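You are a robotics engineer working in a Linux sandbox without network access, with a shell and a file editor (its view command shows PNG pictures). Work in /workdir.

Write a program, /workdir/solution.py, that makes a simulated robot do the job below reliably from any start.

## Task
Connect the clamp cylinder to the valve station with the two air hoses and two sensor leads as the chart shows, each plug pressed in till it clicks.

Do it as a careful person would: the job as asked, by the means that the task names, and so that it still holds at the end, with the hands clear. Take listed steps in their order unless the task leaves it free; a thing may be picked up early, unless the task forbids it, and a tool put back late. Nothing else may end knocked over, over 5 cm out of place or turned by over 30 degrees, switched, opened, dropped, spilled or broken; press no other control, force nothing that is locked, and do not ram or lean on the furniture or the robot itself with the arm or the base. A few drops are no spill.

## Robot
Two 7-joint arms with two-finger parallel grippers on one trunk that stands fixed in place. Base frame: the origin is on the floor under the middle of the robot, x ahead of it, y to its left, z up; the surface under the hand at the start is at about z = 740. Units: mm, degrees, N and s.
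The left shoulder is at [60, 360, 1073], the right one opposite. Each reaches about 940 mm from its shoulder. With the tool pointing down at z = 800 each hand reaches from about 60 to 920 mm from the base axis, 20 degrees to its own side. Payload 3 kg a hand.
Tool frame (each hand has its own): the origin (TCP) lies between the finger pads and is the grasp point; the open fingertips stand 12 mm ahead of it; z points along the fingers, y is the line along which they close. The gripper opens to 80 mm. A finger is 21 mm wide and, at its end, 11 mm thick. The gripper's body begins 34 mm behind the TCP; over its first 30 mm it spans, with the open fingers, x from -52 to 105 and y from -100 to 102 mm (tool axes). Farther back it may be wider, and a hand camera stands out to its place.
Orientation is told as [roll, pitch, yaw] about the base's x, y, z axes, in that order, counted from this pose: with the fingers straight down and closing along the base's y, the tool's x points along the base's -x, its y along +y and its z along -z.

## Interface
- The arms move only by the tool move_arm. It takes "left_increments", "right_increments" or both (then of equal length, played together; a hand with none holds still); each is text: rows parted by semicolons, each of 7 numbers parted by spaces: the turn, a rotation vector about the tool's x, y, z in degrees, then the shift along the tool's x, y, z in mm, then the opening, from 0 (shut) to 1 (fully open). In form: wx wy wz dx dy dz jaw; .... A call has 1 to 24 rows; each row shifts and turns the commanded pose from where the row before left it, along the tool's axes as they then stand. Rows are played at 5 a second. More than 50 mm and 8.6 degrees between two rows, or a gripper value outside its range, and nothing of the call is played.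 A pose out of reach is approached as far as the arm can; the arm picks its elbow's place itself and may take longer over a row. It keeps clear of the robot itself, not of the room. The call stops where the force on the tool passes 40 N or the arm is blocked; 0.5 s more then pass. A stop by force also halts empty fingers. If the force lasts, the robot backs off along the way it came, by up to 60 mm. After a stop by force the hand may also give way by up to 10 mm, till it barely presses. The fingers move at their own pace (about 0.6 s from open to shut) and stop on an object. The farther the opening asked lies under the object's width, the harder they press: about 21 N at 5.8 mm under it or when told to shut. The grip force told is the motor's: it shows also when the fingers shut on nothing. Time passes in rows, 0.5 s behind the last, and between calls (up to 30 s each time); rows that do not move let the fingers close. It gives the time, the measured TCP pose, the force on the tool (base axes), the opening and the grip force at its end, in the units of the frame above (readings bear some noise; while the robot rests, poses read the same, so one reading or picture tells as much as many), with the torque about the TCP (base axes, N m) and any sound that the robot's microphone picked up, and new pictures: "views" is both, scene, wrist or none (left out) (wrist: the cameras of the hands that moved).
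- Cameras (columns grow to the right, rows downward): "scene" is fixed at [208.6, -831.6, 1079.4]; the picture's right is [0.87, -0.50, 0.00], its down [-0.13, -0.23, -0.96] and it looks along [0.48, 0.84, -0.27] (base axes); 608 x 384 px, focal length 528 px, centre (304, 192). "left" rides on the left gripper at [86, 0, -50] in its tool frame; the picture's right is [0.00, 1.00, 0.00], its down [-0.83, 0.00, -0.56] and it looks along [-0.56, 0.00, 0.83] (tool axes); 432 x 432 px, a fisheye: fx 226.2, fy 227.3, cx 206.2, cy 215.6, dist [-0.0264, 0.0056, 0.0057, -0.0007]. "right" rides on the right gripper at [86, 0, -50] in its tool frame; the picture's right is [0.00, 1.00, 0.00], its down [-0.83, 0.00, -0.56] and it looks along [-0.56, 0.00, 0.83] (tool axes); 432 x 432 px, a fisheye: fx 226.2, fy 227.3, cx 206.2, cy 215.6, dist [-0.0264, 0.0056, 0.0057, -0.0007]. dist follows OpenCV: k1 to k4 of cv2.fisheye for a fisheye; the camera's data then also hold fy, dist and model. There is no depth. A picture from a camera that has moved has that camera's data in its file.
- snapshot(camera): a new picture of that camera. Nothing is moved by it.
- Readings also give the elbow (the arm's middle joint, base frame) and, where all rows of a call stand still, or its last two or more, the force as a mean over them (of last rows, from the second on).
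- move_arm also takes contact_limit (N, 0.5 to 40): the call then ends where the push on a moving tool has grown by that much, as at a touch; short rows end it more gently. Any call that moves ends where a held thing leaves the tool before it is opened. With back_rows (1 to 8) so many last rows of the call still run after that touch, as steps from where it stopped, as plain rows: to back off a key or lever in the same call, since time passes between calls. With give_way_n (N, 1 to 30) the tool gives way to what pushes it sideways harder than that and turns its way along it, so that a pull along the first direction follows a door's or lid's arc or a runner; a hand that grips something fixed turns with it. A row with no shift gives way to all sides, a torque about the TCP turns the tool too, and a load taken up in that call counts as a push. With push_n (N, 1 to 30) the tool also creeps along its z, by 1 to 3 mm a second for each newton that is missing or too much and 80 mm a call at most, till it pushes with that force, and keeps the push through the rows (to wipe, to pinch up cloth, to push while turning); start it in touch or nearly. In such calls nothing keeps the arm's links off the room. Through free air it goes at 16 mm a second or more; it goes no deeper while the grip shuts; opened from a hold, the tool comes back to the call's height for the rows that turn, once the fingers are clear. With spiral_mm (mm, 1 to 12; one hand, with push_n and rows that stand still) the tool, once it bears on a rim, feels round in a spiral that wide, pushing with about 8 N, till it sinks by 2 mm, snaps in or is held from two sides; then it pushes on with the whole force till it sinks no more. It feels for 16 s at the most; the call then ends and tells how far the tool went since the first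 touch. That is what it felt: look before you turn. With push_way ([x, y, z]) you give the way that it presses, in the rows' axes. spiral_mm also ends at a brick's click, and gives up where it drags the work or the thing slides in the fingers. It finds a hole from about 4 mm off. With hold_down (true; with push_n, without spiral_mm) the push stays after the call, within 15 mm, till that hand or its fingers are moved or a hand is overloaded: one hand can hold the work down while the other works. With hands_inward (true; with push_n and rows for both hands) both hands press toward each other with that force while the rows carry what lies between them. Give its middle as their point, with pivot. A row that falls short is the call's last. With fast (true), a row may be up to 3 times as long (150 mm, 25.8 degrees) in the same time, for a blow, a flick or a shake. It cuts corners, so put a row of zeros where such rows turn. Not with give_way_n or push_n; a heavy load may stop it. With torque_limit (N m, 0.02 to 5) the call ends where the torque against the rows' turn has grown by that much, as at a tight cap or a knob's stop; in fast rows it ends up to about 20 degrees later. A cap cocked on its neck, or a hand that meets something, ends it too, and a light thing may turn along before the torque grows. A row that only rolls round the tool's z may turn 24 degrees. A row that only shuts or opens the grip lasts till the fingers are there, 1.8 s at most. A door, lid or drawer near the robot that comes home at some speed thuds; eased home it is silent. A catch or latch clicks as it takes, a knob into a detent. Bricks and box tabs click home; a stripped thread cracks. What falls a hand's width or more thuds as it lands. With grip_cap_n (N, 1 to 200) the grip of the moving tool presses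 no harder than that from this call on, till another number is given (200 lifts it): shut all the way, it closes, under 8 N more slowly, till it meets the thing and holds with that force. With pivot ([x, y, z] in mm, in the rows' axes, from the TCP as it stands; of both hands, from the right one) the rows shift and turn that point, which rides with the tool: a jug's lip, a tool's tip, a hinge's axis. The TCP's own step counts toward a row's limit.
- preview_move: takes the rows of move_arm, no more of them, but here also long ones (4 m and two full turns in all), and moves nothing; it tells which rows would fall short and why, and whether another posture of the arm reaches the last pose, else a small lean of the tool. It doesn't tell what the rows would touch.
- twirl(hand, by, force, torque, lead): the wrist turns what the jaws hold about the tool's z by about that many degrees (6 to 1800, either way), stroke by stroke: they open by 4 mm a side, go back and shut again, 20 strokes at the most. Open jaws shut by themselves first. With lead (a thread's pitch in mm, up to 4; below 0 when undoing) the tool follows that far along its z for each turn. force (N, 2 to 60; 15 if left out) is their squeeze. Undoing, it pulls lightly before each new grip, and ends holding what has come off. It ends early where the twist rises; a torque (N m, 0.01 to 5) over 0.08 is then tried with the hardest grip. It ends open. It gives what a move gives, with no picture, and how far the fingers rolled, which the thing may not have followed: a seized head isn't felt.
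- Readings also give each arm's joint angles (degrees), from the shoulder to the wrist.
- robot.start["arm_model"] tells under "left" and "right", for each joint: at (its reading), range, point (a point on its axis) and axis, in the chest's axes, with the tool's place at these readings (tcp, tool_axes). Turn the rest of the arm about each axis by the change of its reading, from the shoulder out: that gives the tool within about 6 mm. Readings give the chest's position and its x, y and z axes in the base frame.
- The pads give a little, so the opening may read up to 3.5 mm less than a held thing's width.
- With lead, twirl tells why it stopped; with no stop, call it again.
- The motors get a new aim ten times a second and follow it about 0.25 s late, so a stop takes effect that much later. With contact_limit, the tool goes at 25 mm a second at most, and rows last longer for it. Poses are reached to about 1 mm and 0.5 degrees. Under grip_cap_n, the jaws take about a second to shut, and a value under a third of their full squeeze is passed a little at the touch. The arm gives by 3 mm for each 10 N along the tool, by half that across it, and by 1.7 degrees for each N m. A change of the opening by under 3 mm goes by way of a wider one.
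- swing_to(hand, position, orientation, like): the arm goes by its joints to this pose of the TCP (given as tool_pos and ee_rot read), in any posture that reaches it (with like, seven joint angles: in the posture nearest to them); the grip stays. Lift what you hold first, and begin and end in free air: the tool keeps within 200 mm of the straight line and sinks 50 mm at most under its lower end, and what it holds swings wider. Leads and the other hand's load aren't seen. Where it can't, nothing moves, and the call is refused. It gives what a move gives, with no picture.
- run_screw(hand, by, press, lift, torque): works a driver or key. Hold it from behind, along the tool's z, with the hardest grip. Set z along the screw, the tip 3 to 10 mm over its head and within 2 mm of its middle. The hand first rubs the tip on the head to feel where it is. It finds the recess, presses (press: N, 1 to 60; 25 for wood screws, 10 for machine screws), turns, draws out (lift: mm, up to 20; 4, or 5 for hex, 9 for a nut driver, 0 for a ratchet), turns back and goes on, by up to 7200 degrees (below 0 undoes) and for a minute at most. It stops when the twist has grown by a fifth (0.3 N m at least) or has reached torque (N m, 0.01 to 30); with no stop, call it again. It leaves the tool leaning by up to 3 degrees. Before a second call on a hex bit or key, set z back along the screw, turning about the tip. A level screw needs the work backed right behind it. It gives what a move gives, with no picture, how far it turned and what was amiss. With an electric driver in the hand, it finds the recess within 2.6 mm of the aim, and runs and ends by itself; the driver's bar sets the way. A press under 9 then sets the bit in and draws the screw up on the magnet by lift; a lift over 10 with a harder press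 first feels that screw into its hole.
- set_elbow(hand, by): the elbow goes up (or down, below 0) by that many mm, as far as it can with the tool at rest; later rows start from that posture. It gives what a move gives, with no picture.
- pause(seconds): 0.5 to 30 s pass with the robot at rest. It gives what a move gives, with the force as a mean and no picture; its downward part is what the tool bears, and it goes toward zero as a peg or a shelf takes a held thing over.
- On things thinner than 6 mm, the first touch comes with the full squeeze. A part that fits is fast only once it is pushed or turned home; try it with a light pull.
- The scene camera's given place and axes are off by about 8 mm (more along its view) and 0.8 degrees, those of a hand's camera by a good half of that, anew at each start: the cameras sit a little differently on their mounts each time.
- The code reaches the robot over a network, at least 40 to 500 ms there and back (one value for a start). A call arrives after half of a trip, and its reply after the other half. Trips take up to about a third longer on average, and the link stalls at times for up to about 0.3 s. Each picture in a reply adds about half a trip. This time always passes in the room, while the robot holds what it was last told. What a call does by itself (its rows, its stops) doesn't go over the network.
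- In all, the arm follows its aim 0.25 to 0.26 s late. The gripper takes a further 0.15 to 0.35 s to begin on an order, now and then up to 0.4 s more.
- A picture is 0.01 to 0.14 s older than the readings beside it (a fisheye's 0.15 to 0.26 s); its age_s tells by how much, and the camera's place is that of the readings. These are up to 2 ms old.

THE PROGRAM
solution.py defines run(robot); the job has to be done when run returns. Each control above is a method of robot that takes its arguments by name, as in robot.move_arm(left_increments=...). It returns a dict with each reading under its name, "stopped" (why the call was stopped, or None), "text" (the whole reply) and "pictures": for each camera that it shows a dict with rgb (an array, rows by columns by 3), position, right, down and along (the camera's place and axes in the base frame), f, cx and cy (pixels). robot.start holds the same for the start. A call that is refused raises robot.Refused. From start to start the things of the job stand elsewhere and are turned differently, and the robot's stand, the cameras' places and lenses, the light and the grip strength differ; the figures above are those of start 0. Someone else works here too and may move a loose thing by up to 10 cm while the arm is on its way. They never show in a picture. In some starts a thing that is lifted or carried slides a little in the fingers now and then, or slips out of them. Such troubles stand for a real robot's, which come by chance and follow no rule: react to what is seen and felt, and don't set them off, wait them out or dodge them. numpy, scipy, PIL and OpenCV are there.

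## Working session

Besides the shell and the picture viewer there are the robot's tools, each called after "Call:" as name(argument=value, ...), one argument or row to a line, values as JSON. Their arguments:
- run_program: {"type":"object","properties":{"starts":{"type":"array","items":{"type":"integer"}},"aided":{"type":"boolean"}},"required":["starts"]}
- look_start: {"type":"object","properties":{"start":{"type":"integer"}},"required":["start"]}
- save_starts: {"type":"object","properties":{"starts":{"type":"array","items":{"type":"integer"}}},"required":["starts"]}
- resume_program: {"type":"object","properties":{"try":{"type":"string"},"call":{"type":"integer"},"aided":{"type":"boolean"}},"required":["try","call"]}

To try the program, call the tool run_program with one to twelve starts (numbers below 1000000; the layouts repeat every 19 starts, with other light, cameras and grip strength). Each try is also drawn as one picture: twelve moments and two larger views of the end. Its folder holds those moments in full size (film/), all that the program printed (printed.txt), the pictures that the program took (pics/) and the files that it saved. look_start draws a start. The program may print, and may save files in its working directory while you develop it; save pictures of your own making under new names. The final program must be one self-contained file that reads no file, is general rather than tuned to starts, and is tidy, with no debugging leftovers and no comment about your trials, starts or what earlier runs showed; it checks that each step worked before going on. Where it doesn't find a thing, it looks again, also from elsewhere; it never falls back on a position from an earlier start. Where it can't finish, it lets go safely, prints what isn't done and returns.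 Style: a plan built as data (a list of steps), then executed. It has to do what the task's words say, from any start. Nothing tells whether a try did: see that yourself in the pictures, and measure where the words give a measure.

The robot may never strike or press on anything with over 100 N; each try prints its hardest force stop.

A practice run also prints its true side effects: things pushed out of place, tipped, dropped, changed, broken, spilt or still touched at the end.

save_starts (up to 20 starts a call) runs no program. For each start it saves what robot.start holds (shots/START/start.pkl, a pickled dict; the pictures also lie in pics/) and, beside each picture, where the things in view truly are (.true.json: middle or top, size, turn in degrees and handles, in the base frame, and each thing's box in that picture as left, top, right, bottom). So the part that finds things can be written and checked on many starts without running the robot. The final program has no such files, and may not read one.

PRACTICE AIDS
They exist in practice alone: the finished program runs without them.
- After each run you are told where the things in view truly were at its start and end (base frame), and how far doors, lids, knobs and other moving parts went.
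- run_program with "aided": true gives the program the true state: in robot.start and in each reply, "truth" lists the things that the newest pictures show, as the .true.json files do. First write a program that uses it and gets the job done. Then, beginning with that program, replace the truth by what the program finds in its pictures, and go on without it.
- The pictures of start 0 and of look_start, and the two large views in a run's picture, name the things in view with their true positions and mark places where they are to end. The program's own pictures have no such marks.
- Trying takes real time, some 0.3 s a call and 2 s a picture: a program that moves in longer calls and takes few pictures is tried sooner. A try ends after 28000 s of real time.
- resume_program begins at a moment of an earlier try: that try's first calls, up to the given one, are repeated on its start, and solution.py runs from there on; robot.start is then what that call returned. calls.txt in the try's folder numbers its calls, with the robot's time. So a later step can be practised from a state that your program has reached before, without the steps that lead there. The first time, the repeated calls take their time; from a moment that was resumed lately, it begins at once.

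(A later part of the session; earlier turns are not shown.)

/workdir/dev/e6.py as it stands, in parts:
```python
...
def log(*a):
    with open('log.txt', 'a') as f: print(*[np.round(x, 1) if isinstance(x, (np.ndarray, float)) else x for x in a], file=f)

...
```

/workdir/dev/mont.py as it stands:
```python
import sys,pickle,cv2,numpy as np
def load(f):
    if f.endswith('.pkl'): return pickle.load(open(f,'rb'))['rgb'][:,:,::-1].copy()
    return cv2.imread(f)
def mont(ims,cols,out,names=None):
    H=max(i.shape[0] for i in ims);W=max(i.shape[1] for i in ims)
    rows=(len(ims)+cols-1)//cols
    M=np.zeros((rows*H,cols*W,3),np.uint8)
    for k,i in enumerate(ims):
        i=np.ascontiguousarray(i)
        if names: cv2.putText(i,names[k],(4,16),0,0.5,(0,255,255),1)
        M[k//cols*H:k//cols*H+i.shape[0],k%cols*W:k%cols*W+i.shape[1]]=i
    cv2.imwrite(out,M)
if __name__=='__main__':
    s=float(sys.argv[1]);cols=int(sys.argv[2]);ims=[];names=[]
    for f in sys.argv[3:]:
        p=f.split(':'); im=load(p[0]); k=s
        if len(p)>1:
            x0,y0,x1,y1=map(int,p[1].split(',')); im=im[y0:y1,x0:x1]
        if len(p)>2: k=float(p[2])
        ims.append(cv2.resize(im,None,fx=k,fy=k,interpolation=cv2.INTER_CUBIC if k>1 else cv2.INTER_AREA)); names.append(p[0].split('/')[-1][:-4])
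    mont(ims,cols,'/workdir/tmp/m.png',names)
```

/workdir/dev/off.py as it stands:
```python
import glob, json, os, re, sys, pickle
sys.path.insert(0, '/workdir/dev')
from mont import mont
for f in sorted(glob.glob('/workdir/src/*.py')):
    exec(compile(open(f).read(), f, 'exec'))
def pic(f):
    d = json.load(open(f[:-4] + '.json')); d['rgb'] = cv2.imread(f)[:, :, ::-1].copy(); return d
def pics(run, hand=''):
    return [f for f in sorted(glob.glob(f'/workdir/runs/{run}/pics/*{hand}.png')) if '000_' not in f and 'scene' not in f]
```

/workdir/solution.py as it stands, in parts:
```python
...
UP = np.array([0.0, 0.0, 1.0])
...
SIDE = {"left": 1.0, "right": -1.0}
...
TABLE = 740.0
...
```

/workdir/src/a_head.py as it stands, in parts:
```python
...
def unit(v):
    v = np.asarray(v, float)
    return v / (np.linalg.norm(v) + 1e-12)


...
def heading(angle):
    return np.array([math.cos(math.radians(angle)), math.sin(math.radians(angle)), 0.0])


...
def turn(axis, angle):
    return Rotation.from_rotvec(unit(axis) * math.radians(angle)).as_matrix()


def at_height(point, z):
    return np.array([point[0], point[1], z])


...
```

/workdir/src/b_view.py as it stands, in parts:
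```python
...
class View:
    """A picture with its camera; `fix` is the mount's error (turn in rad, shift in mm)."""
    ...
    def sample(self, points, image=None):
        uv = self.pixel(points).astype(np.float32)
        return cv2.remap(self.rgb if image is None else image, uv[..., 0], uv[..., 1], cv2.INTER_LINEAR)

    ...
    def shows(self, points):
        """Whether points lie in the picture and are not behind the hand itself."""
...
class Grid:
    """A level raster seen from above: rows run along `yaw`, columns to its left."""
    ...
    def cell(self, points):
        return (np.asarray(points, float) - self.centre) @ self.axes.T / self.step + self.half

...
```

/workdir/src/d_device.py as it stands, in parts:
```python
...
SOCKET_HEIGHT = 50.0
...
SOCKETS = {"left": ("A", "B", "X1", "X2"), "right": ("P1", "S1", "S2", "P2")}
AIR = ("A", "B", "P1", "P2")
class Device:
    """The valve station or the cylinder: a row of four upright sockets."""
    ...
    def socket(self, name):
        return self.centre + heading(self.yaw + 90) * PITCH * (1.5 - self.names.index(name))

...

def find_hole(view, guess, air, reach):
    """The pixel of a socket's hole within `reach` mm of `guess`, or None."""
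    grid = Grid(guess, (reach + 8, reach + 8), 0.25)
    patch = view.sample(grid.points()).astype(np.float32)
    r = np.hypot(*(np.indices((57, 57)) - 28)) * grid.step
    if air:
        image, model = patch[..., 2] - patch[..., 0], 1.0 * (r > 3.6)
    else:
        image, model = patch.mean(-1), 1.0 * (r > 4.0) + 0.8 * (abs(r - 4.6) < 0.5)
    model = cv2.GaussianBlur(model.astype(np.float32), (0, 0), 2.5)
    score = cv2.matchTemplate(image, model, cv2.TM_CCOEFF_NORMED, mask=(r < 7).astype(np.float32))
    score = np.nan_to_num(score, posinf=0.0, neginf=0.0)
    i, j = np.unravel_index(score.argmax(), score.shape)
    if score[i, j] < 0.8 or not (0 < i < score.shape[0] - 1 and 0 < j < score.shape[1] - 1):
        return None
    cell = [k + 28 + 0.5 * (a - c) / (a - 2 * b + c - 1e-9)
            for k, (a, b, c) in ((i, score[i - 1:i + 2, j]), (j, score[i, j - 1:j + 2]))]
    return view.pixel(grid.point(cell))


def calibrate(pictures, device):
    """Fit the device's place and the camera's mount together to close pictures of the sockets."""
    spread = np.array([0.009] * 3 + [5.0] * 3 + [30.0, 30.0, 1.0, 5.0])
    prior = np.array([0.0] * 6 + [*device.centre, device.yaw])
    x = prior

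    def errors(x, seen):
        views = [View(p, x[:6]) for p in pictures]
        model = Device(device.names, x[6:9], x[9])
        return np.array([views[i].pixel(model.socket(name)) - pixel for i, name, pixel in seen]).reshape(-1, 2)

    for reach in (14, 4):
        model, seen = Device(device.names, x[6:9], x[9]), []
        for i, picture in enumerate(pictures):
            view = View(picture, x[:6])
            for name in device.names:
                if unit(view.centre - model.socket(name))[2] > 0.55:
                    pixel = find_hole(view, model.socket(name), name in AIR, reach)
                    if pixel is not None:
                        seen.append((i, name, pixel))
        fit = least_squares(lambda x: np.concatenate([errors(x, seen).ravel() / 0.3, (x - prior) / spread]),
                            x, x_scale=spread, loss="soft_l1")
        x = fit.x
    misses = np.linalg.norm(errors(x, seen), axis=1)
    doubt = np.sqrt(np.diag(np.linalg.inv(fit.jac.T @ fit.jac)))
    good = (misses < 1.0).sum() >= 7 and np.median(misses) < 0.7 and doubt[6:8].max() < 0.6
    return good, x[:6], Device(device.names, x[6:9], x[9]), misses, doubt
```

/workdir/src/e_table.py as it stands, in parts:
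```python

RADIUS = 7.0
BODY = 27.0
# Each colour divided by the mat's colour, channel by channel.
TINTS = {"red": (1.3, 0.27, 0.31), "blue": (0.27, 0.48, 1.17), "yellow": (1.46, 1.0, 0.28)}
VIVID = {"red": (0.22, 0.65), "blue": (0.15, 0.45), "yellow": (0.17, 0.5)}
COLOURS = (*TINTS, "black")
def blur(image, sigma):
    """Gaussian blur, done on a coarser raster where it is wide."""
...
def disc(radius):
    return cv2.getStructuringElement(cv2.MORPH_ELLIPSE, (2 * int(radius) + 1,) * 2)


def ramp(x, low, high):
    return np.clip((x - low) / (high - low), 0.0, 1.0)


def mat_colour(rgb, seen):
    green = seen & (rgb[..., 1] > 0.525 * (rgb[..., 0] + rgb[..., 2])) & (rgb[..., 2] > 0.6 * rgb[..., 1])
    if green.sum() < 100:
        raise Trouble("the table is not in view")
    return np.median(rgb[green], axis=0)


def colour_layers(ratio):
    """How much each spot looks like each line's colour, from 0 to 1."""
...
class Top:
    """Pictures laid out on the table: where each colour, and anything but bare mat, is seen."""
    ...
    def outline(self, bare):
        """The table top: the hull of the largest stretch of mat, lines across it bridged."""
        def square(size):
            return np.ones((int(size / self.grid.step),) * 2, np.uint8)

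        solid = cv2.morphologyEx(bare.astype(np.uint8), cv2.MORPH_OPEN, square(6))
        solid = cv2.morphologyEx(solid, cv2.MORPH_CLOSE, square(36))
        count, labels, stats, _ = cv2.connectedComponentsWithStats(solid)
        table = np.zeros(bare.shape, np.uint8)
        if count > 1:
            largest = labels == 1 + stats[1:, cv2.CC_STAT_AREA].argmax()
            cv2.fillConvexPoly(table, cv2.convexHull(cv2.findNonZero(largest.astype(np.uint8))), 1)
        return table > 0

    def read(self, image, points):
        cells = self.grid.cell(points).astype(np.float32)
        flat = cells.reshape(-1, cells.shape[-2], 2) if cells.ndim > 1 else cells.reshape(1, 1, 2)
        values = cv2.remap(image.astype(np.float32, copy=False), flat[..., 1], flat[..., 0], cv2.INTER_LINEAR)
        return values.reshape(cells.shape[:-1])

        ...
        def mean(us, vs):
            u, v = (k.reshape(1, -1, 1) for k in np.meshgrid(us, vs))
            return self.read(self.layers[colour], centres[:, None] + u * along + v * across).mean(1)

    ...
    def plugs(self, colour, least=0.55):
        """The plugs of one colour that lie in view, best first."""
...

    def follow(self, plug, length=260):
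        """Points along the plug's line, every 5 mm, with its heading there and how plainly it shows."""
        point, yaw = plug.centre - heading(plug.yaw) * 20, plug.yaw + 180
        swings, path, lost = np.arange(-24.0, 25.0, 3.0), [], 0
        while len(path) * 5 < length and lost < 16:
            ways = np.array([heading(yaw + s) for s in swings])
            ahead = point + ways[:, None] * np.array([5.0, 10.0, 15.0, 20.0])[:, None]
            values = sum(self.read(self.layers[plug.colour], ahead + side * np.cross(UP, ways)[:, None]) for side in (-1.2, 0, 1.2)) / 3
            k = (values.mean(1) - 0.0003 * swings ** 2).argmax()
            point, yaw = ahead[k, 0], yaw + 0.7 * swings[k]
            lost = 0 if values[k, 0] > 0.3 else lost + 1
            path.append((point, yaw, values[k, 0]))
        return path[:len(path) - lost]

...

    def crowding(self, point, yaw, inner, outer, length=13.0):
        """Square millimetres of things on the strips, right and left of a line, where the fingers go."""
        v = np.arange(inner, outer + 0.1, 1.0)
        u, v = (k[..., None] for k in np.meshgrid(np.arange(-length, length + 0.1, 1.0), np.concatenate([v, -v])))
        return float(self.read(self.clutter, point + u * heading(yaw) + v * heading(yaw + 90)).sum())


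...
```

View /workdir/tmp/m.png

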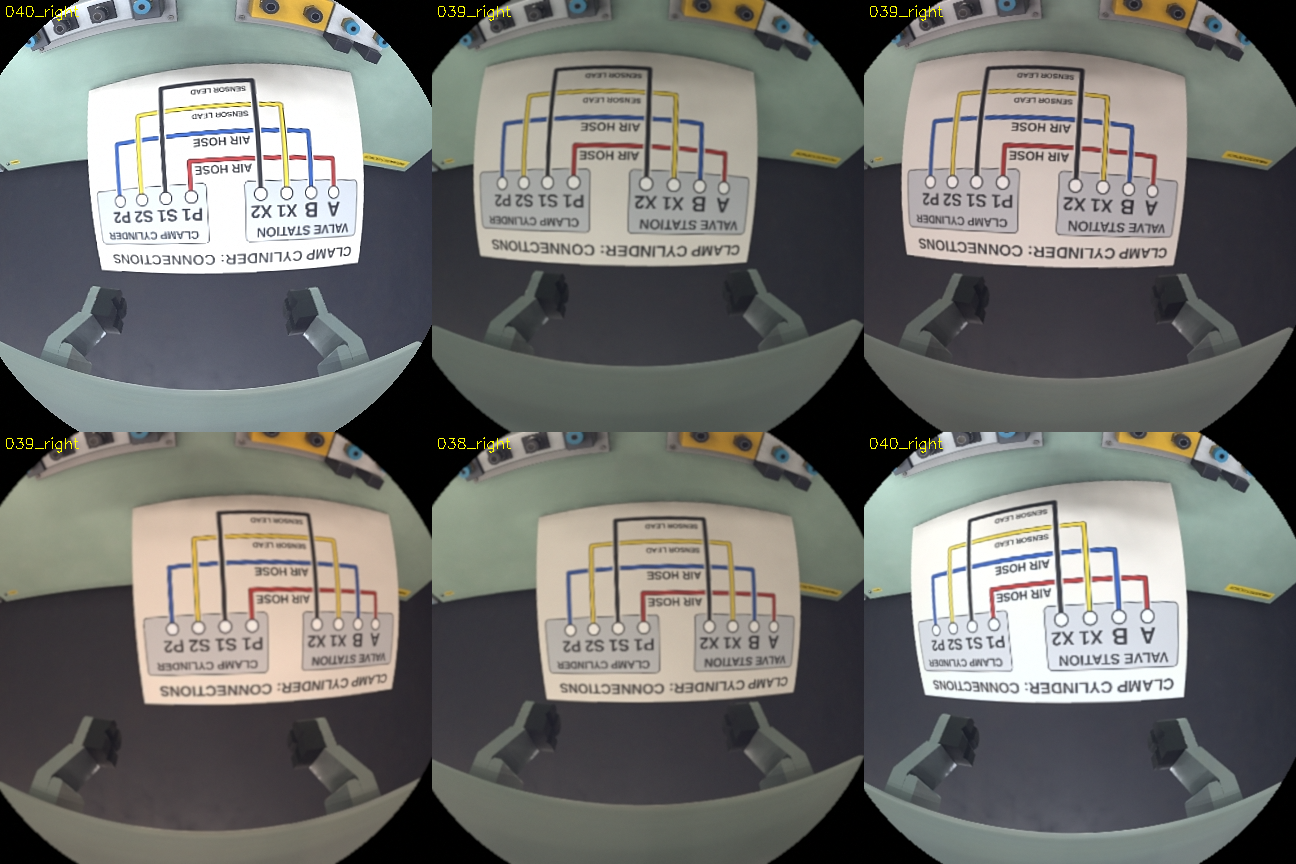

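```bash
cd /workdir && cat > src/f_chart.py <<'EOF'


# ---------------------------------------------------------------- chart

def read_wiring(view, middle):
    """{colour: {hand: socket}} from the chart that leans back behind `middle`, or None.

    Just under the terminals, a line across the chart meets the eight wires in the order of the sockets.
    """
    slope = turn(LEFT, 30) @ UP
    down, across = (k[..., None] for k in np.mgrid[-260:260:1.0, -400:400:1.0])
    points = at_height(middle + 170 * AHEAD, TABLE + 130) - down * slope - across * LEFT
    rgb = view.sample(points).astype(np.float32) + 2
    least = rgb.min(-1)
    bright = (least > 0.72 * np.percentile(least, 92)).astype(np.uint8)
    sheet = largest_hull(cv2.morphologyEx(cv2.morphologyEx(bright, cv2.MORPH_OPEN, disc(3)), cv2.MORPH_CLOSE, disc(8)))
    if sheet.sum() < 20000:
        return None
    layers = colour_layers(rgb / (0.7 * np.median(rgb[sheet & (bright > 0)], axis=0)))
    wires = np.zeros(sheet.shape, int)
    for k, colour in enumerate(COLOURS, 1):
        mask = (layers[colour] > 0.3) & (cv2.erode(sheet.astype(np.uint8), disc(8)) > 0)
        upright = cv2.morphologyEx(mask.astype(np.uint8), cv2.MORPH_OPEN, np.ones((9, 2), np.uint8))
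        wires[(cv2.dilate(upright, np.ones((1, 9), np.uint8)) > 0) & (wires == 0)] = k
    columns, votes = np.arange(wires.shape[1]), []
    for tilt, row in itertools.product(np.linspace(-0.15, 0.15, 7), range(60, wires.shape[0] - 60)):
        scan = wires[np.round(row + tilt * (columns - columns.mean())).astype(int), columns]
        met = tuple(k for k, run in itertools.groupby(scan.tolist()) if k and 9 <= len(list(run)) <= 24)
        if sorted(met[:4]) == sorted(met[4:]) == [1, 2, 3, 4]:
            votes.append(met)
    met = max(set(votes), key=votes.count, default=None)
    if votes.count(met) < max(8, 0.8 * len(votes)):
        return None
    wiring = {colour: {"left": SOCKETS["left"][met[:4].index(k)], "right": SOCKETS["right"][met[4:].index(k)]}
              for k, colour in enumerate(COLOURS, 1)}
    return wiring if all((ends["left"] in AIR) == (ends["right"] in AIR) for ends in wiring.values()) else None
EOF
python3 - <<'EOF'
s=open('/workdir/src/e_table.py').read()
s=s.replace('''

RADIUS = 7.0
BODY = 27.0
''','''

# ---------------------------------------------------------------- lines on the table

RADIUS = 7.0
''',1)
s=s.replace('''def mat_colour(''','''def largest_hull(mask):
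    """The convex hull of the largest patch of a mask."""
    count, labels, stats, _ = cv2.connectedComponentsWithStats(mask)
    hull = np.zeros(mask.shape, np.uint8)
    if count > 1:
        largest = labels == 1 + stats[1:, cv2.CC_STAT_AREA].argmax()
        cv2.fillConvexPoly(hull, cv2.convexHull(cv2.findNonZero(largest.astype(np.uint8))), 1)
    return hull > 0


def mat_colour(''',1)
a=s.index('        solid = cv2.morphologyEx(solid, cv2.MORPH_CLOSE, square(36))'); b=s.index('    def read(self, image')
s=s[:a]+'        return largest_hull(cv2.morphologyEx(solid, cv2.MORPH_CLOSE, square(36)))\n\n'+s[b:]
open('/workdir/src/e_table.py','w').write(s)
EOF
cat > dev/t6.py <<'EOF'
exec(open('/workdir/dev/off.py').read())
import time
np.set_printoptions(precision=2,suppress=True,linewidth=200)
CEN=((0,((758.5,.5),(764.5,-280.5))),(9,((763,-46),(760,-333))),(2,((664,101),(656.5,-178.5))),(7,((806.5,153.5),(806.5,-133.5))),(14,((661,50),(653.5,-225))),(18,((659.5,99.5),(662.5,-186))))
if __name__=='__main__':
  ims=[]
  for st,cen in CEN:
    v=View(pic(pics(f'005_start{st}','right')[-1])); t=time.time()
    print(st,read_wiring(v,np.array([*np.mean(cen,0),790])),round(time.time()-t,2))
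    for h,c in zip(SIDE,cen):
        v=View(pic(pics(f'005_start{st}',h)[0])); g=Grid([*c,790],(50,120),1.0)
        ims.append(cv2.resize(v.sample(g.points())[::-1,::-1,::-1],None,fx=1.3,fy=1.3))
        g=Grid([600,0,747],(150,300),3); mat=mat_colour(v.sample(g.points()).astype(float),v.shows(g.points()))
        d=Device(SOCKETS[h],[*c,790])
        print('   ',[ (v.sample(Grid(d.socket(n),(6,6),1).points()).reshape(-1,3).mean(0)/mat) for n in d.names if n in AIR])
  mont(ims,4,'/workdir/tmp/m.png')
EOF
python3 dev/t6.py
```

```text
0 {'red': {'left': 'A', 'right': 'P1'}, 'blue': {'left': 'B', 'right': 'P2'}, 'yellow': {'left': 'X1', 'right': 'S2'}, 'black': {'left': 'X2', 'right': 'S1'}} 0.68
    [array([0.52, 0.75, 0.98]), array([0.56, 0.79, 1.03])]
    [array([0.51, 0.79, 1.03]), array([0.51, 0.77, 1.01])]
9 None 0.57
    [array([0.51, 0.74, 0.96]), array([0.54, 0.76, 0.99])]
    [array([0.52, 0.8 , 1.05]), array([0.49, 0.76, 1.  ])]
2 {'red': {'left': 'A', 'right': 'P1'}, 'blue': {'left': 'B', 'right': 'P2'}, 'yellow': {'left': 'X1', 'right': 'S2'}, 'black': {'left': 'X2', 'right': 'S1'}} 0.55
    [array([0.48, 0.69, 0.91]), array([0.51, 0.73, 0.96])]
    [array([0.53, 0.8 , 1.05]), array([0.5 , 0.72, 0.95])]
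7 {'red': {'left': 'A', 'right': 'P1'}, 'blue': {'left': 'B', 'right': 'P2'}, 'yellow': {'left': 'X1', 'right': 'S2'}, 'black': {'left': 'X2', 'right': 'S1'}} 0.6
    [array([0.47, 0.7 , 0.91]), array([0.46, 0.69, 0.91])]
    [array([0.47, 0.7 , 0.91]), array([0.46, 0.69, 0.9 ])]
14 {'red': {'left': 'A', 'right': 'P1'}, 'blue': {'left': 'B', 'right': 'P2'}, 'yellow': {'left': 'X1', 'right': 'S2'}, 'black': {'left': 'X2', 'right': 'S1'}} 0.58
    [array([0.5 , 0.73, 0.96]), array([0.53, 0.76, 0.99])]
    [array([0.51, 0.71, 0.93]), array([0.49, 0.71, 0.93])]
18 {'red': {'left': 'A', 'right': 'P1'}, 'blue': {'left': 'B', 'right': 'P2'}, 'yellow': {'left': 'X1', 'right': 'S2'}, 'black': {'left': 'X2', 'right': 'S1'}} 0.58
    [array([0.44, 0.64, 0.84]), array([0.48, 0.69, 0.9 ])]
    [array([0.49, 0.75, 0.99]), array([0.46, 0.68, 0.89])]
```

View /workdir/tmp/m.png

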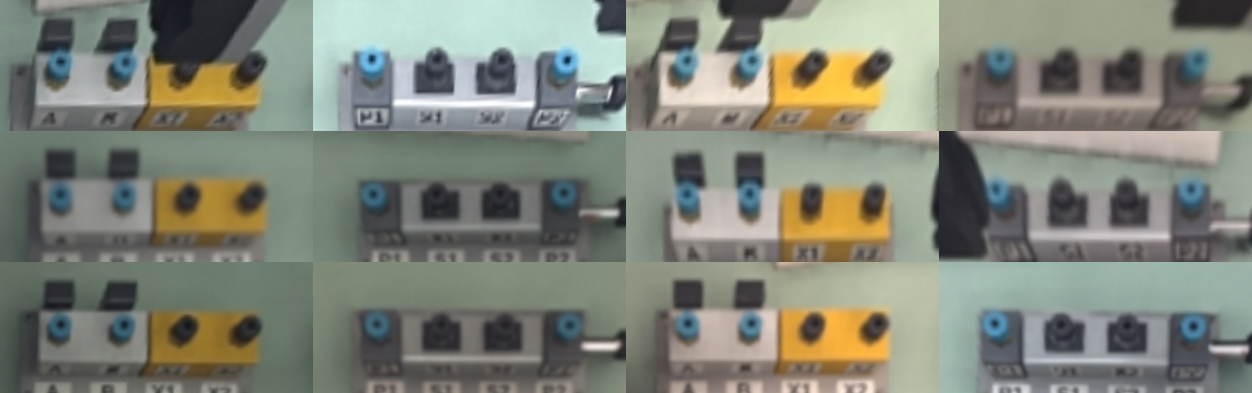

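```bash
cd /workdir && cat > dev/t7.py <<'EOF'
exec(open('/workdir/dev/t6.py').read().split("if __name__")[0])
src=open('/workdir/src/f_chart.py').read().replace("    met = max(set(votes)","    global DBG; DBG=(rgb,sheet,wires,votes,layers)\n    met = max(set(votes)")
exec(src)
ims=[]
for st,cen in CEN:
    v=View(pic(pics(f'005_start{st}','right')[-1])); read_wiring(v,np.array([*np.mean(cen,0),790]))
    rgb,sheet,w,votes,L=DBG; print(st,len(votes),len(set(votes)))
    if st in (9,0):
        pal=np.array([[255,255,255],[0,0,255],[255,0,0],[0,220,220],[0,0,0]],np.uint8)
        ims+=[cv2.resize(i,None,fx=.7,fy=.7) for i in (rgb.clip(0,255).astype(np.uint8)[:,:,::-1],(pal[w]*(0.5+0.5*sheet[...,None])).astype(np.uint8))]
mont(ims,2,'/workdir/tmp/m.png')
EOF
python3 dev/t7.py
```

```text
0 130 1
9 0 0
2 117 1
7 116 1
14 82 1
18 130 1
```

View /workdir/tmp/m.png

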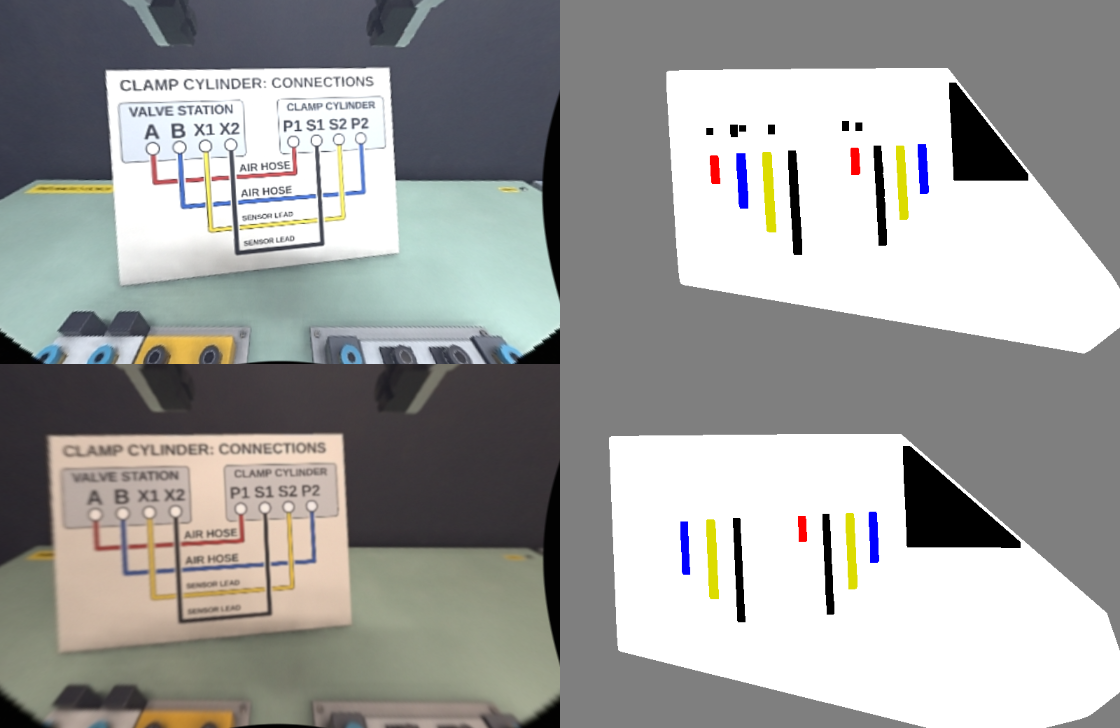

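```bash
cd /workdir && cat > src/f_chart.py <<'EOF'


# ---------------------------------------------------------------- chart

# How much of the paper's red, green and blue each ink takes away.
INKS = {"red": (0.4, 0.8, 0.8), "blue": (0.8, 0.6, 0.3), "yellow": (0.3, 0.4, 0.8), "black": (0.8, 0.8, 0.8)}


def read_wiring(view, middle):
    """{colour: {hand: socket}} from the chart that leans back behind `middle`, or None.

    Just under the terminals, a line across the chart meets the eight wires in the order of the sockets.
    """
    slope = turn(LEFT, 30) @ UP
    down, across = (k[..., None] for k in np.mgrid[-260:260:1.0, -400:400:1.0])
    rgb = view.sample(at_height(middle + 170 * AHEAD, TABLE + 130) - down * slope - across * LEFT) + np.float32(2)
    paper = cv2.morphologyEx(cv2.blur(rgb, (3, 3)), cv2.MORPH_CLOSE, np.ones((1, 17), np.uint8))
    ink = 1 - rgb / paper
    inked = (ink.max(-1) > 0.25) & (paper.min(-1) > 0.6 * np.percentile(rgb.min(-1), 92))
    upright = cv2.morphologyEx(inked.astype(np.uint8), cv2.MORPH_OPEN, np.ones((9, 3), np.uint8))
    colours = (cv2.blur(ink, (9, 5)) @ np.array([unit(INKS[c]) for c in COLOURS]).T).argmax(-1)
    columns, votes = np.arange(rgb.shape[1]), []
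    for tilt, row in itertools.product(np.linspace(-0.15, 0.15, 7), range(60, rgb.shape[0] - 60)):
        rows = np.round(row + tilt * (columns - columns.mean())).astype(int)
        edges = np.flatnonzero(np.diff(upright[rows, columns], prepend=0, append=0))
        met = tuple(COLOURS[colours[rows[k], k]] for k in (edges[::2] + edges[1::2]) // 2)
        if sorted(met[:4]) == sorted(met[4:]) == sorted(COLOURS):
            votes.append(met)
    met = max(set(votes), key=votes.count, default=None)
    if votes.count(met) < max(8, 0.8 * len(votes)):
        return None
    wiring = {c: {"left": SOCKETS["left"][met[:4].index(c)], "right": SOCKETS["right"][met[4:].index(c)]} for c in COLOURS}
    return wiring if all((ends["left"] in AIR) == (ends["right"] in AIR) for ends in wiring.values()) else None
EOF
cat > dev/t7.py <<'EOF'
exec(open('/workdir/dev/t6.py').read().split("if __name__")[0])
src=open('/workdir/src/f_chart.py').read().replace("    met = max(set(votes)","    global DBG; DBG=(rgb,upright,colours,votes,ink)\n    met = max(set(votes)")
exec(src)
for st,cen in CEN:
    v=View(pic(pics(f'005_start{st}','right')[-1])); r=read_wiring(v,np.array([*np.mean(cen,0),790]))
    rgb,up,c,votes,ink=DBG; print(st,len(votes),len(set(votes)),r and r['red'],[np.median(cv2.blur(ink,(9,5))[(up>0)&(c==k)],0)*2 for k in range(4)])
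EOF
python3 dev/t7.py
```

```text
0 66 1 {'left': 'A', 'right': 'P1'} [array([0.33, 0.78, 0.75], dtype=float32), array([0.79, 0.61, 0.25], dtype=float32), array([0.14, 0.17, 0.72], dtype=float32), array([0.77, 0.75, 0.7 ], dtype=float32)]
9 109 1 {'left': 'A', 'right': 'P1'} [array([0.31, 0.67, 0.68], dtype=float32), array([0.72, 0.62, 0.33], dtype=float32), array([0.15, 0.24, 0.68], dtype=float32), array([0.75, 0.74, 0.72], dtype=float32)]
2 105 1 {'left': 'A', 'right': 'P1'} [array([0.34, 0.74, 0.73], dtype=float32), array([0.79, 0.67, 0.34], dtype=float32), array([0.17, 0.25, 0.73], dtype=float32), array([0.78, 0.77, 0.73], dtype=float32)]
7 104 1 {'left': 'A', 'right': 'P1'} [array([0.35, 0.78, 0.77], dtype=float32), array([0.84, 0.7 , 0.36], dtype=float32), array([0.17, 0.26, 0.77], dtype=float32), array([0.79, 0.79, 0.75], dtype=float32)]
14 101 1 {'left': 'A', 'right': 'P1'} [array([0.31, 0.66, 0.66], dtype=float32), array([0.71, 0.61, 0.32], dtype=float32), array([0.15, 0.24, 0.66], dtype=float32), array([0.71, 0.7 , 0.66], dtype=float32)]
18 113 1 {'left': 'A', 'right': 'P1'} [array([0.36, 0.77, 0.77], dtype=float32), array([0.77, 0.65, 0.34], dtype=float32), array([0.19, 0.24, 0.7 ], dtype=float32), array([0.74, 0.73, 0.7 ], dtype=float32)]
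```

```bash
cd /workdir && sed -i 's/^INKS = .*/INKS = {"red": (0.35, 0.75, 0.75), "blue": (0.8, 0.65, 0.3), "yellow": (0.2, 0.25, 0.7), "black": (0.75, 0.75, 0.75)}/' src/f_chart.py && python3 - <<'EOF'
s=open('/workdir/src/d_device.py').read()
s=s.replace('''def find_hole(''','''def find_device(views, names):
    """A device's rough place, from the two teal rings of its air sockets, or None."""
    grid = Grid((730, -50, TABLE + SOCKET_HEIGHT), (220, 520), 1.5)
    points, teal = grid.points(), np.zeros(grid.shape, np.float32)
    for view in views:
        rgb, seen = view.sample(points) + np.float32(2), view.shows(points)
        ratio = rgb / mat_colour(rgb, seen)
        miss = np.linalg.norm(np.diff(np.log(ratio), axis=-1) - (0.42, 0.29), axis=-1)
        teal = np.maximum(teal, ramp(miss, 0.22, 0.1) * (ratio[..., 1] > 0.4) * seen)
    teal = cv2.GaussianBlur(teal.astype(np.float32), (0, 0), 3.5)
    best, found = 0.15, None
    for yaw in range(-12, 13, 3):
        offsets = [Device(names, np.zeros(3), yaw).socket(name)[:2] / grid.step for name in names if name in AIR]
        score = np.minimum(*(np.roll(teal, -offset.round().astype(int), (0, 1)) for offset in offsets))
        if score.max() > best:
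            best, found = score.max(), Device(names, grid.point(np.unravel_index(score.argmax(), score.shape)), yaw)
    return found


def find_hole(''',1)
s=s.replace('[5.0] * 3 + [30.0','[7.0] * 3 + [30.0')
s=s.replace('''    """Fit the device's place and the camera's mount together to close pictures of the sockets."""''','''    """The device's place and the camera's mount error, fitted to close pictures of the sockets, or None."""''')
s=s.replace('''    return good, x[:6], Device(device.names, x[6:9], x[9]), misses, doubt''','''    return (Device(device.names, x[6:9], x[9]), x[:6]) if good else None''')
s=s.replace('''    good = (misses < 1.0).sum() >= 7 and np.median''','''    good = (misses < 1.0).sum() >= 7 and np.median''')
open('/workdir/src/d_device.py','w').write(s)

s=open('/workdir/src/e_table.py').read()
a=s.index('    def follow(self, plug'); b=s.index('    def crowding(')
s=s[:a]+'''    def follow(self, plug):
        """Points along the plug's line, every 5 mm from its boot on, carried across short gaps."""
        point, yaw = plug.centre - heading(plug.yaw) * 20, plug.yaw + 180
        swings, path, lost = np.arange(-24.0, 25.0, 3.0), [point], 0
        while len(path) < 130 and lost < 16:
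            ways = np.array([heading(yaw + s) for s in swings])[:, None]
            ahead = point + ways * np.array([5.0, 10.0, 15.0, 20.0])[:, None]
            values = np.mean([self.read(self.layers[plug.colour], ahead + v * np.cross(UP, ways)) for v in (-1.2, 0, 1.2)], axis=0)
            k = (values.mean(1) - 0.0003 * swings ** 2).argmax()
            point, yaw = ahead[k, 0], yaw + 0.7 * swings[k]
            lost = 0 if values[k, 0] > 0.3 else lost + 1
            path.append(point)
        return np.array(path[:len(path) - lost])

    def breadth(self, colour, path):
        """How many millimetres wide a line shows at each point of a path along it."""
        across = np.array([np.cross(UP, unit(way)) for way in np.gradient(path, axis=0)])
        strips = path[:, None] + across[:, None] * np.arange(-7.0, 7.1, 0.5)[:, None]
        return self.read(self.layers[colour], strips).sum(1) * 0.5

    def unbroken(self, colour, path, spot):
        """The share of a line's breadth that shows where it is most covered near a spot."""
        near = path[np.linalg.norm(path - spot, axis=1) < 55]
        near = np.concatenate([np.linspace(a, b, 5, endpoint=False) for a, b in zip(near, near[1:])])
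        breadth = self.breadth(colour, near)
        return float(breadth[np.linalg.norm(near - spot, axis=1) < 20].min() / (np.percentile(breadth, 60) + 0.1))

'''+s[b:]
s+='''

def crossings(first, second):
    """The spots where one path passes from one side of the other to its other side."""
    p, q = first[:-1, None, :2], second[None, :-1, :2]
    d, e = np.diff(first, axis=0)[:, None, :2], np.diff(second, axis=0)[None, :, :2]

    def cross(a, b):
        return a[..., 0] * b[..., 1] - a[..., 1] * b[..., 0]

    s, t = (cross(q - p, way) / (cross(d, e) + 1e-9) for way in (e, d))
    return [first[i] + s[i, j] * (first[i + 1] - first[i]) for i, j in np.argwhere((abs(s - 0.5) <= 0.5) & (abs(t - 0.5) <= 0.5))]
'''
open('/workdir/src/e_table.py','w').write(s)
EOF
cat >> dev/off.py <<'EOF'
np.set_printoptions(precision=1,suppress=True,linewidth=200)
def truth(st):
    T=json.load(open(f'/workdir/shots/{st%19}/pics/000_scene.true.json'))['things']
    T=[t for t in T if 'plug' in t['name']]
    return {c:[np.array(t['centre']) for t in T[2*i:2*i+2]] for i,c in enumerate(COLOURS)}
def vis(top,plugs=(),paths=(),marks=()):
    raw=(np.clip(top.ratio[:,:,::-1]*150,0,255)*(0.4+0.6*top.seen[...,None])).astype(np.uint8).copy()
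    P=lambda q:[np.round(top.grid.cell(np.array(q))[:,::-1]*16).astype(np.int32)]
    for p in plugs:
        a=heading(p.yaw);b=heading(p.yaw+90)
        cv2.polylines(raw,P([p.centre+u*a+v*b for u,v in ((13.5,7),(25,0),(13.5,-7),(-13.5,-7),(-13.5,7))]),True,(255,0,255),1,cv2.LINE_AA,4)
    for q in paths: cv2.polylines(raw,P(q),False,(255,255,255),1,cv2.LINE_AA,4)
    for m in marks: cv2.circle(raw,tuple(int(k) for k in top.grid.cell(m)[::-1]),12,(0,255,0),1)
    return raw[::-1,::-1]
EOF
cat > dev/t8.py <<'EOF'
exec(open('/workdir/dev/t6.py').read().split("if __name__")[0])
ims=[]
for st,cen in CEN:
    V=[View(pic(pics(f'005_start{st}',h)[0])) for h in SIDE]; D=[]; fx={}
    for h,c in zip(SIDE,cen):
        d=find_device(V,SOCKETS[h]); print(st,h,d.centre[:2]-c,d.yaw,end=' ')
        P=[pic(f) for f in pics(f'005_start{st}',h)[1:5]]
        d,fx[h]=calibrate(P,d); D.append(d)
    V=[View(pic(pics(f'005_start{st}',h)[0]),fx[h]) for h in SIDE]
    mid=(D[0].centre+D[1].centre)/2; t=time.time()
    top=Top(V,Grid([(300+mid[0]+60)/2,mid[1]+60,747],((mid[0]+60-300)/2,520),1.0),D,{})
    ps={c:top.plugs(c) for c in COLOURS}; paths={c:[top.follow(p) for p in ps[c]] for c in COLOURS}
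    print(round(time.time()-t,1),{c:[len(q)*5 for q in paths[c]] for c in COLOURS})
    marks=[]
    for a,b in itertools.combinations(COLOURS,2):
        pa,pb=max(paths[a],key=len),max(paths[b],key=len)
        for x in crossings(pa,pb): marks.append(x); print('    ',a,b,x[:2],round(top.unbroken(a,pa,x),2),round(top.unbroken(b,pb,x),2))
    ims.append(cv2.resize(vis(top,sum(ps.values(),[]),sum(paths.values(),[]),marks),None,fx=.7,fy=.7,interpolation=cv2.INTER_AREA))
mont(ims,2,'/workdir/tmp/m.png')
EOF
python3 dev/t8.py
```

```text
0 left [-4.5  2. ] -9 0 right [-6.   5.5] 0 3.2 {'red': [520, 515], 'blue': [620, 620], 'yellow': [520, 515], 'black': [415, 425, 30]}
     yellow black [565.94 -93.06] 0.0 0.71Traceback (most recent call last):
  File "/workdir/dev/t8.py", line 6, in <module>
    d=find_device(V,SOCKETS[h]); print(st,h,d.centre[:2]-c,d.yaw,end=' ')
                                            ^^^^^^^^
AttributeError: 'NoneType' object has no attribute 'centre'
```

View /workdir/tmp/m.png

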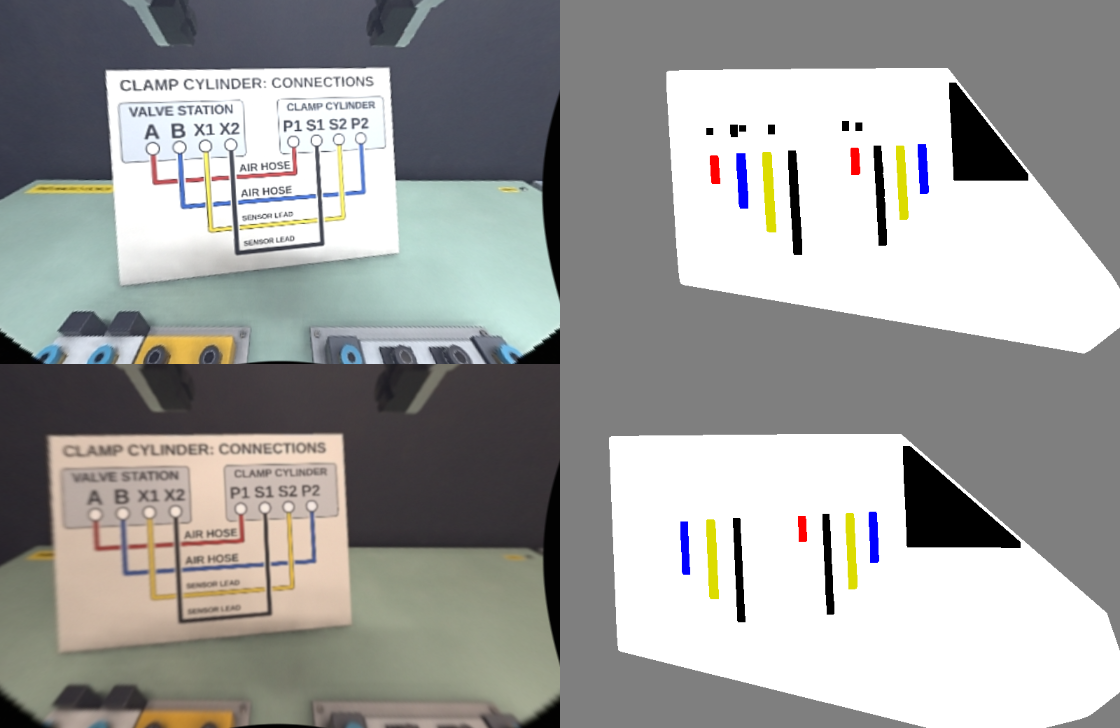

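```bash
cd /workdir && cat > dev/t9.py <<'EOF'
exec(open('/workdir/dev/t6.py').read().split("if __name__")[0])
np.set_printoptions(precision=2,suppress=True)
for st,cen in CEN:
  for h,c in zip(SIDE,cen):
    v=View(pic(pics(f'005_start{st}',h)[0])); g=Grid((730,-50,790),(220,520),1.5); P=g.points()
    mat=mat_colour(v.sample(P)+np.float32(2),v.shows(P)); d=Device(SOCKETS[h],[*c,790]); o=[]
    for n in d.names:
        if n in AIR:
            Q=Grid(d.socket(n),(9,9),1).points(); r=((v.sample(Q)+np.float32(2))/mat).reshape(-1,3); l=np.diff(np.log(r),axis=-1); k=l[:,0]>np.percentile(l[:,0],50)
            o+=[np.median(l[k],0), round(float(v.shows(Q).mean()),2)]
    print(st,h,mat,*o)
EOF
python3 dev/t9.py
```

```text
0 left [122. 140. 131.] [0.39 0.26] 1.0 [0.37 0.26] 1.0
0 right [175. 203. 197.] [0.41 0.26] 1.0 [0.43 0.27] 0.84
9 left [167. 177. 155.] [0.38 0.27] 1.0 [0.35 0.26] 0.0
9 right [140. 145. 126.] [0.42 0.28] 1.0 [0.45 0.28] 0.0
2 left [107. 121. 110.] [0.38 0.28] 1.0 [0.36 0.27] 1.0
2 right [111. 123. 110.] [0.43 0.28] 1.0 [0.39 0.28] 1.0
7 left [152. 163. 149.] [0.44 0.27] 1.0 [0.42 0.27] 1.0
7 right [149. 160. 148.] [0.41 0.27] 0.45 [0.41 0.27] 1.0
14 left [ 94. 107.  96.] [0.37 0.27] 1.0 [0.38 0.27] 1.0
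14 right [122. 132. 116.] [0.35 0.28] 1.0 [0.36 0.27] 1.0
18 left [148. 153. 134.] [0.4  0.28] 1.0 [0.37 0.27] 1.0
18 right [142. 163. 154.] [0.42 0.28] 1.0 [0.39 0.27] 1.0
```

```bash
cd /workdir && python3 - <<'EOF'
s=open('/workdir/src/d_device.py').read()
s=s.replace('''        rgb, seen = view.sample(points) + np.float32(2), view.shows(points)
        ratio = rgb / mat_colour(rgb, seen)
''','''        rgb = view.sample(points) + np.float32(2)
        ratio = rgb / mat_colour(rgb, view.shows(points))
''')
s=s.replace("(0.42, 0.29), axis=-1)","(0.39, 0.27), axis=-1)").replace("ramp(miss, 0.22, 0.1) * (ratio[..., 1] > 0.4) * seen)","ramp(miss, 0.2, 0.1) * (ratio[..., 1] > 0.4))")
s=s.replace("for yaw in range(-12, 13, 3):","for yaw in sorted(range(-12, 13, 3), key=abs):").replace("if score.max() > best:","if score.max() > 1.1 * best:")
open('/workdir/src/d_device.py','w').write(s)
EOF
python3 dev/t8.py
```

```text
0 left [ 4.5 -2.5] 0 0 right [-4.5  4. ] 0 3.6 {'red': [520, 515], 'blue': [620, 620], 'yellow': [520, 515], 'black': [415, 425, 30]}
     yellow black [565.97 -92.64] 0.0 0.76
9 left [ 1.5 -4. ] 0 9 right [ 0.  -0.5] 0 2.5 {'red': [520, 520], 'blue': [625, 620], 'yellow': [520, 520], 'black': [490, 420, 35]}
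     yellow black [ 510.23 -385.82] 0.35 0.0
2 left [-3.  -2.5] 0 2 right [4.5 2.5] 0 2.3 {'red': [515, 515], 'blue': [620, 620], 'yellow': [520, 515], 'black': [415, 75, 185]}
     red blue [ 520.63 -211.77] 0.0 0.76
     red yellow [562.66 -21.53] 0.8 0.0
     blue black [ 469.24 -127.33] 0.95 0.0
7 left [ 1.5 -5.5] 0 7 right [1.5 1. ] 0 3.6 {'red': [525, 525], 'blue': [625, 620], 'yellow': [520, 520], 'black': []}
     red blue [ 717.74 -101.3 ] 0.0 0.7Traceback (most recent call last):
  File "/workdir/dev/t8.py", line 16, in <module>
    pa,pb=max(paths[a],key=len),max(paths[b],key=len)
                                ~~~^^^^^^^^^^^^^^^^^^
ValueError: max() iterable argument is empty
```

View /workdir/tmp/m.png

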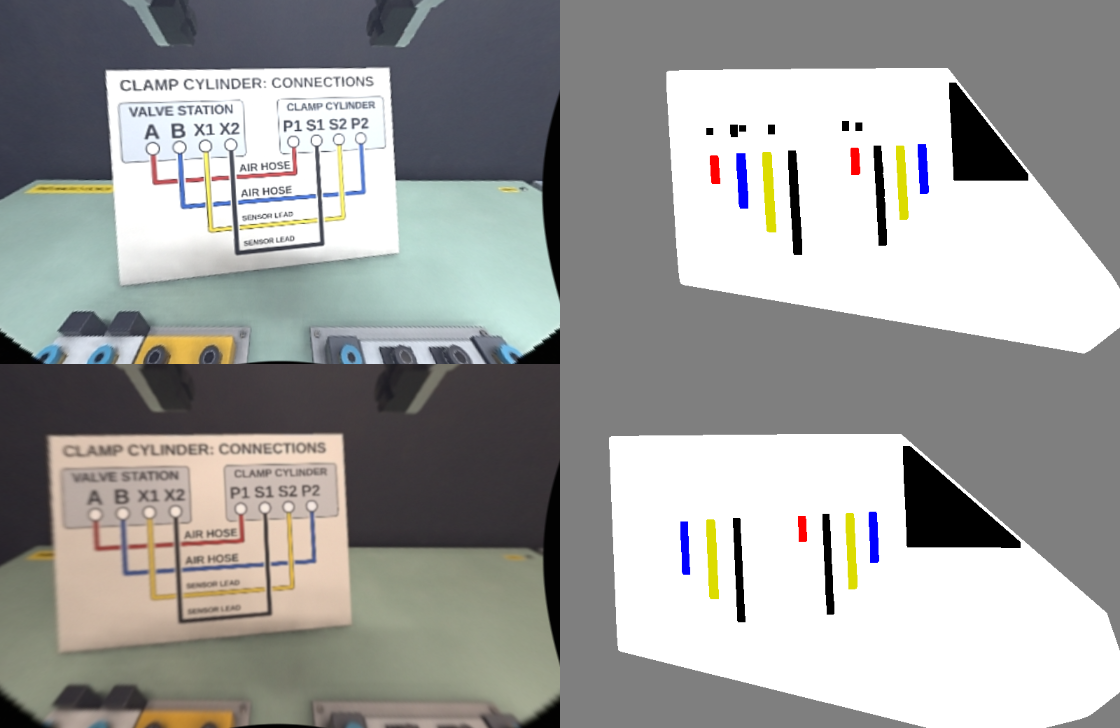

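```bash
cd /workdir && sed -i 's/^        pa,pb=max/        if not paths[a] or not paths[b]: continue\n        pa,pb=max/' dev/t8.py && python3 dev/t8.py | tail -9
```

```text
     red blue [ 520.63 -211.77] 0.0 0.76
     red yellow [562.66 -21.53] 0.8 0.0
     blue black [ 469.24 -127.33] 0.95 0.0
7 left [ 1.5 -5.5] 0 7 right [1.5 1. ] 0 3.5 {'red': [525, 525], 'blue': [625, 620], 'yellow': [520, 520], 'black': []}
     red blue [ 717.74 -101.3 ] 0.0 0.7
14 left [-3. -1.] 0 14 right [1.5 1. ] 0 2.2 {'red': [520, 520], 'blue': [620, 620], 'yellow': [520, 520], 'black': [415, 420, 245]}
     blue yellow [ 486.64 -133.51] 0.41 0.0
18 left [ 4.5 -2.5] 0 18 right [-1.5  4. ] 0 2.4 {'red': [520, 520], 'blue': [620, 620], 'yellow': [520, 520], 'black': [415, 415, 190, 245]}
     red blue [583.71  41.79] 0.85 0.0
```

View /workdir/tmp/m.png

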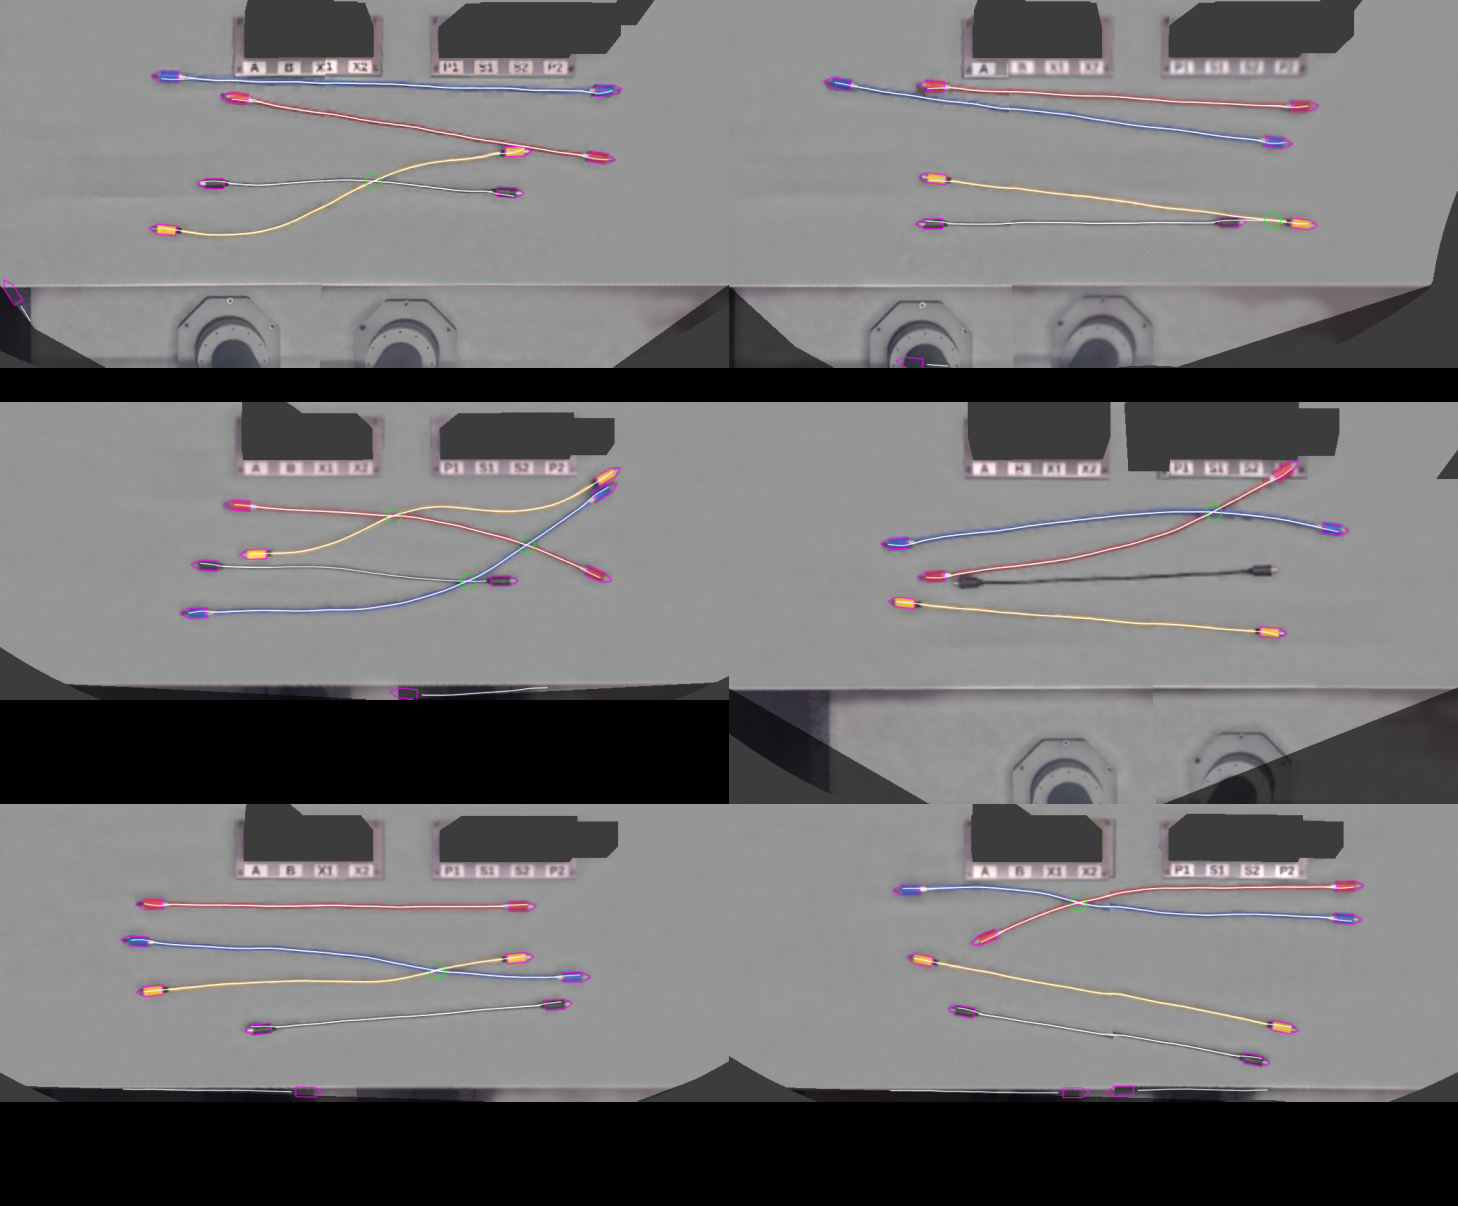

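```bash
cd /workdir && cat > dev/t9.py <<'EOF'
exec(open('/workdir/dev/t6.py').read().split("if __name__")[0])
ims=[]
for st,cen in CEN:
  for h,c in zip(SIDE,cen):
    v=View(pic(pics(f'005_start{st}',h)[0])); g=Grid((550,190*SIDE[h],747),(260,400),2.5); P=g.points()
    rgb=v.sample(P)+np.float32(2); r=rgb/mat_colour(rgb,v.shows(P)); r=cv2.GaussianBlur(r,(0,0),1)
    gr=2*r[...,1]/(r[...,0]+r[...,2])
    ims.append(cv2.applyColorMap(np.clip((gr-0.88)/0.16*255,0,255).astype(np.uint8),cv2.COLORMAP_JET)[::-1,::-1])
mont(ims,4,'/workdir/tmp/m.png')
EOF
python3 dev/t9.py
```

```text
(no output)
```

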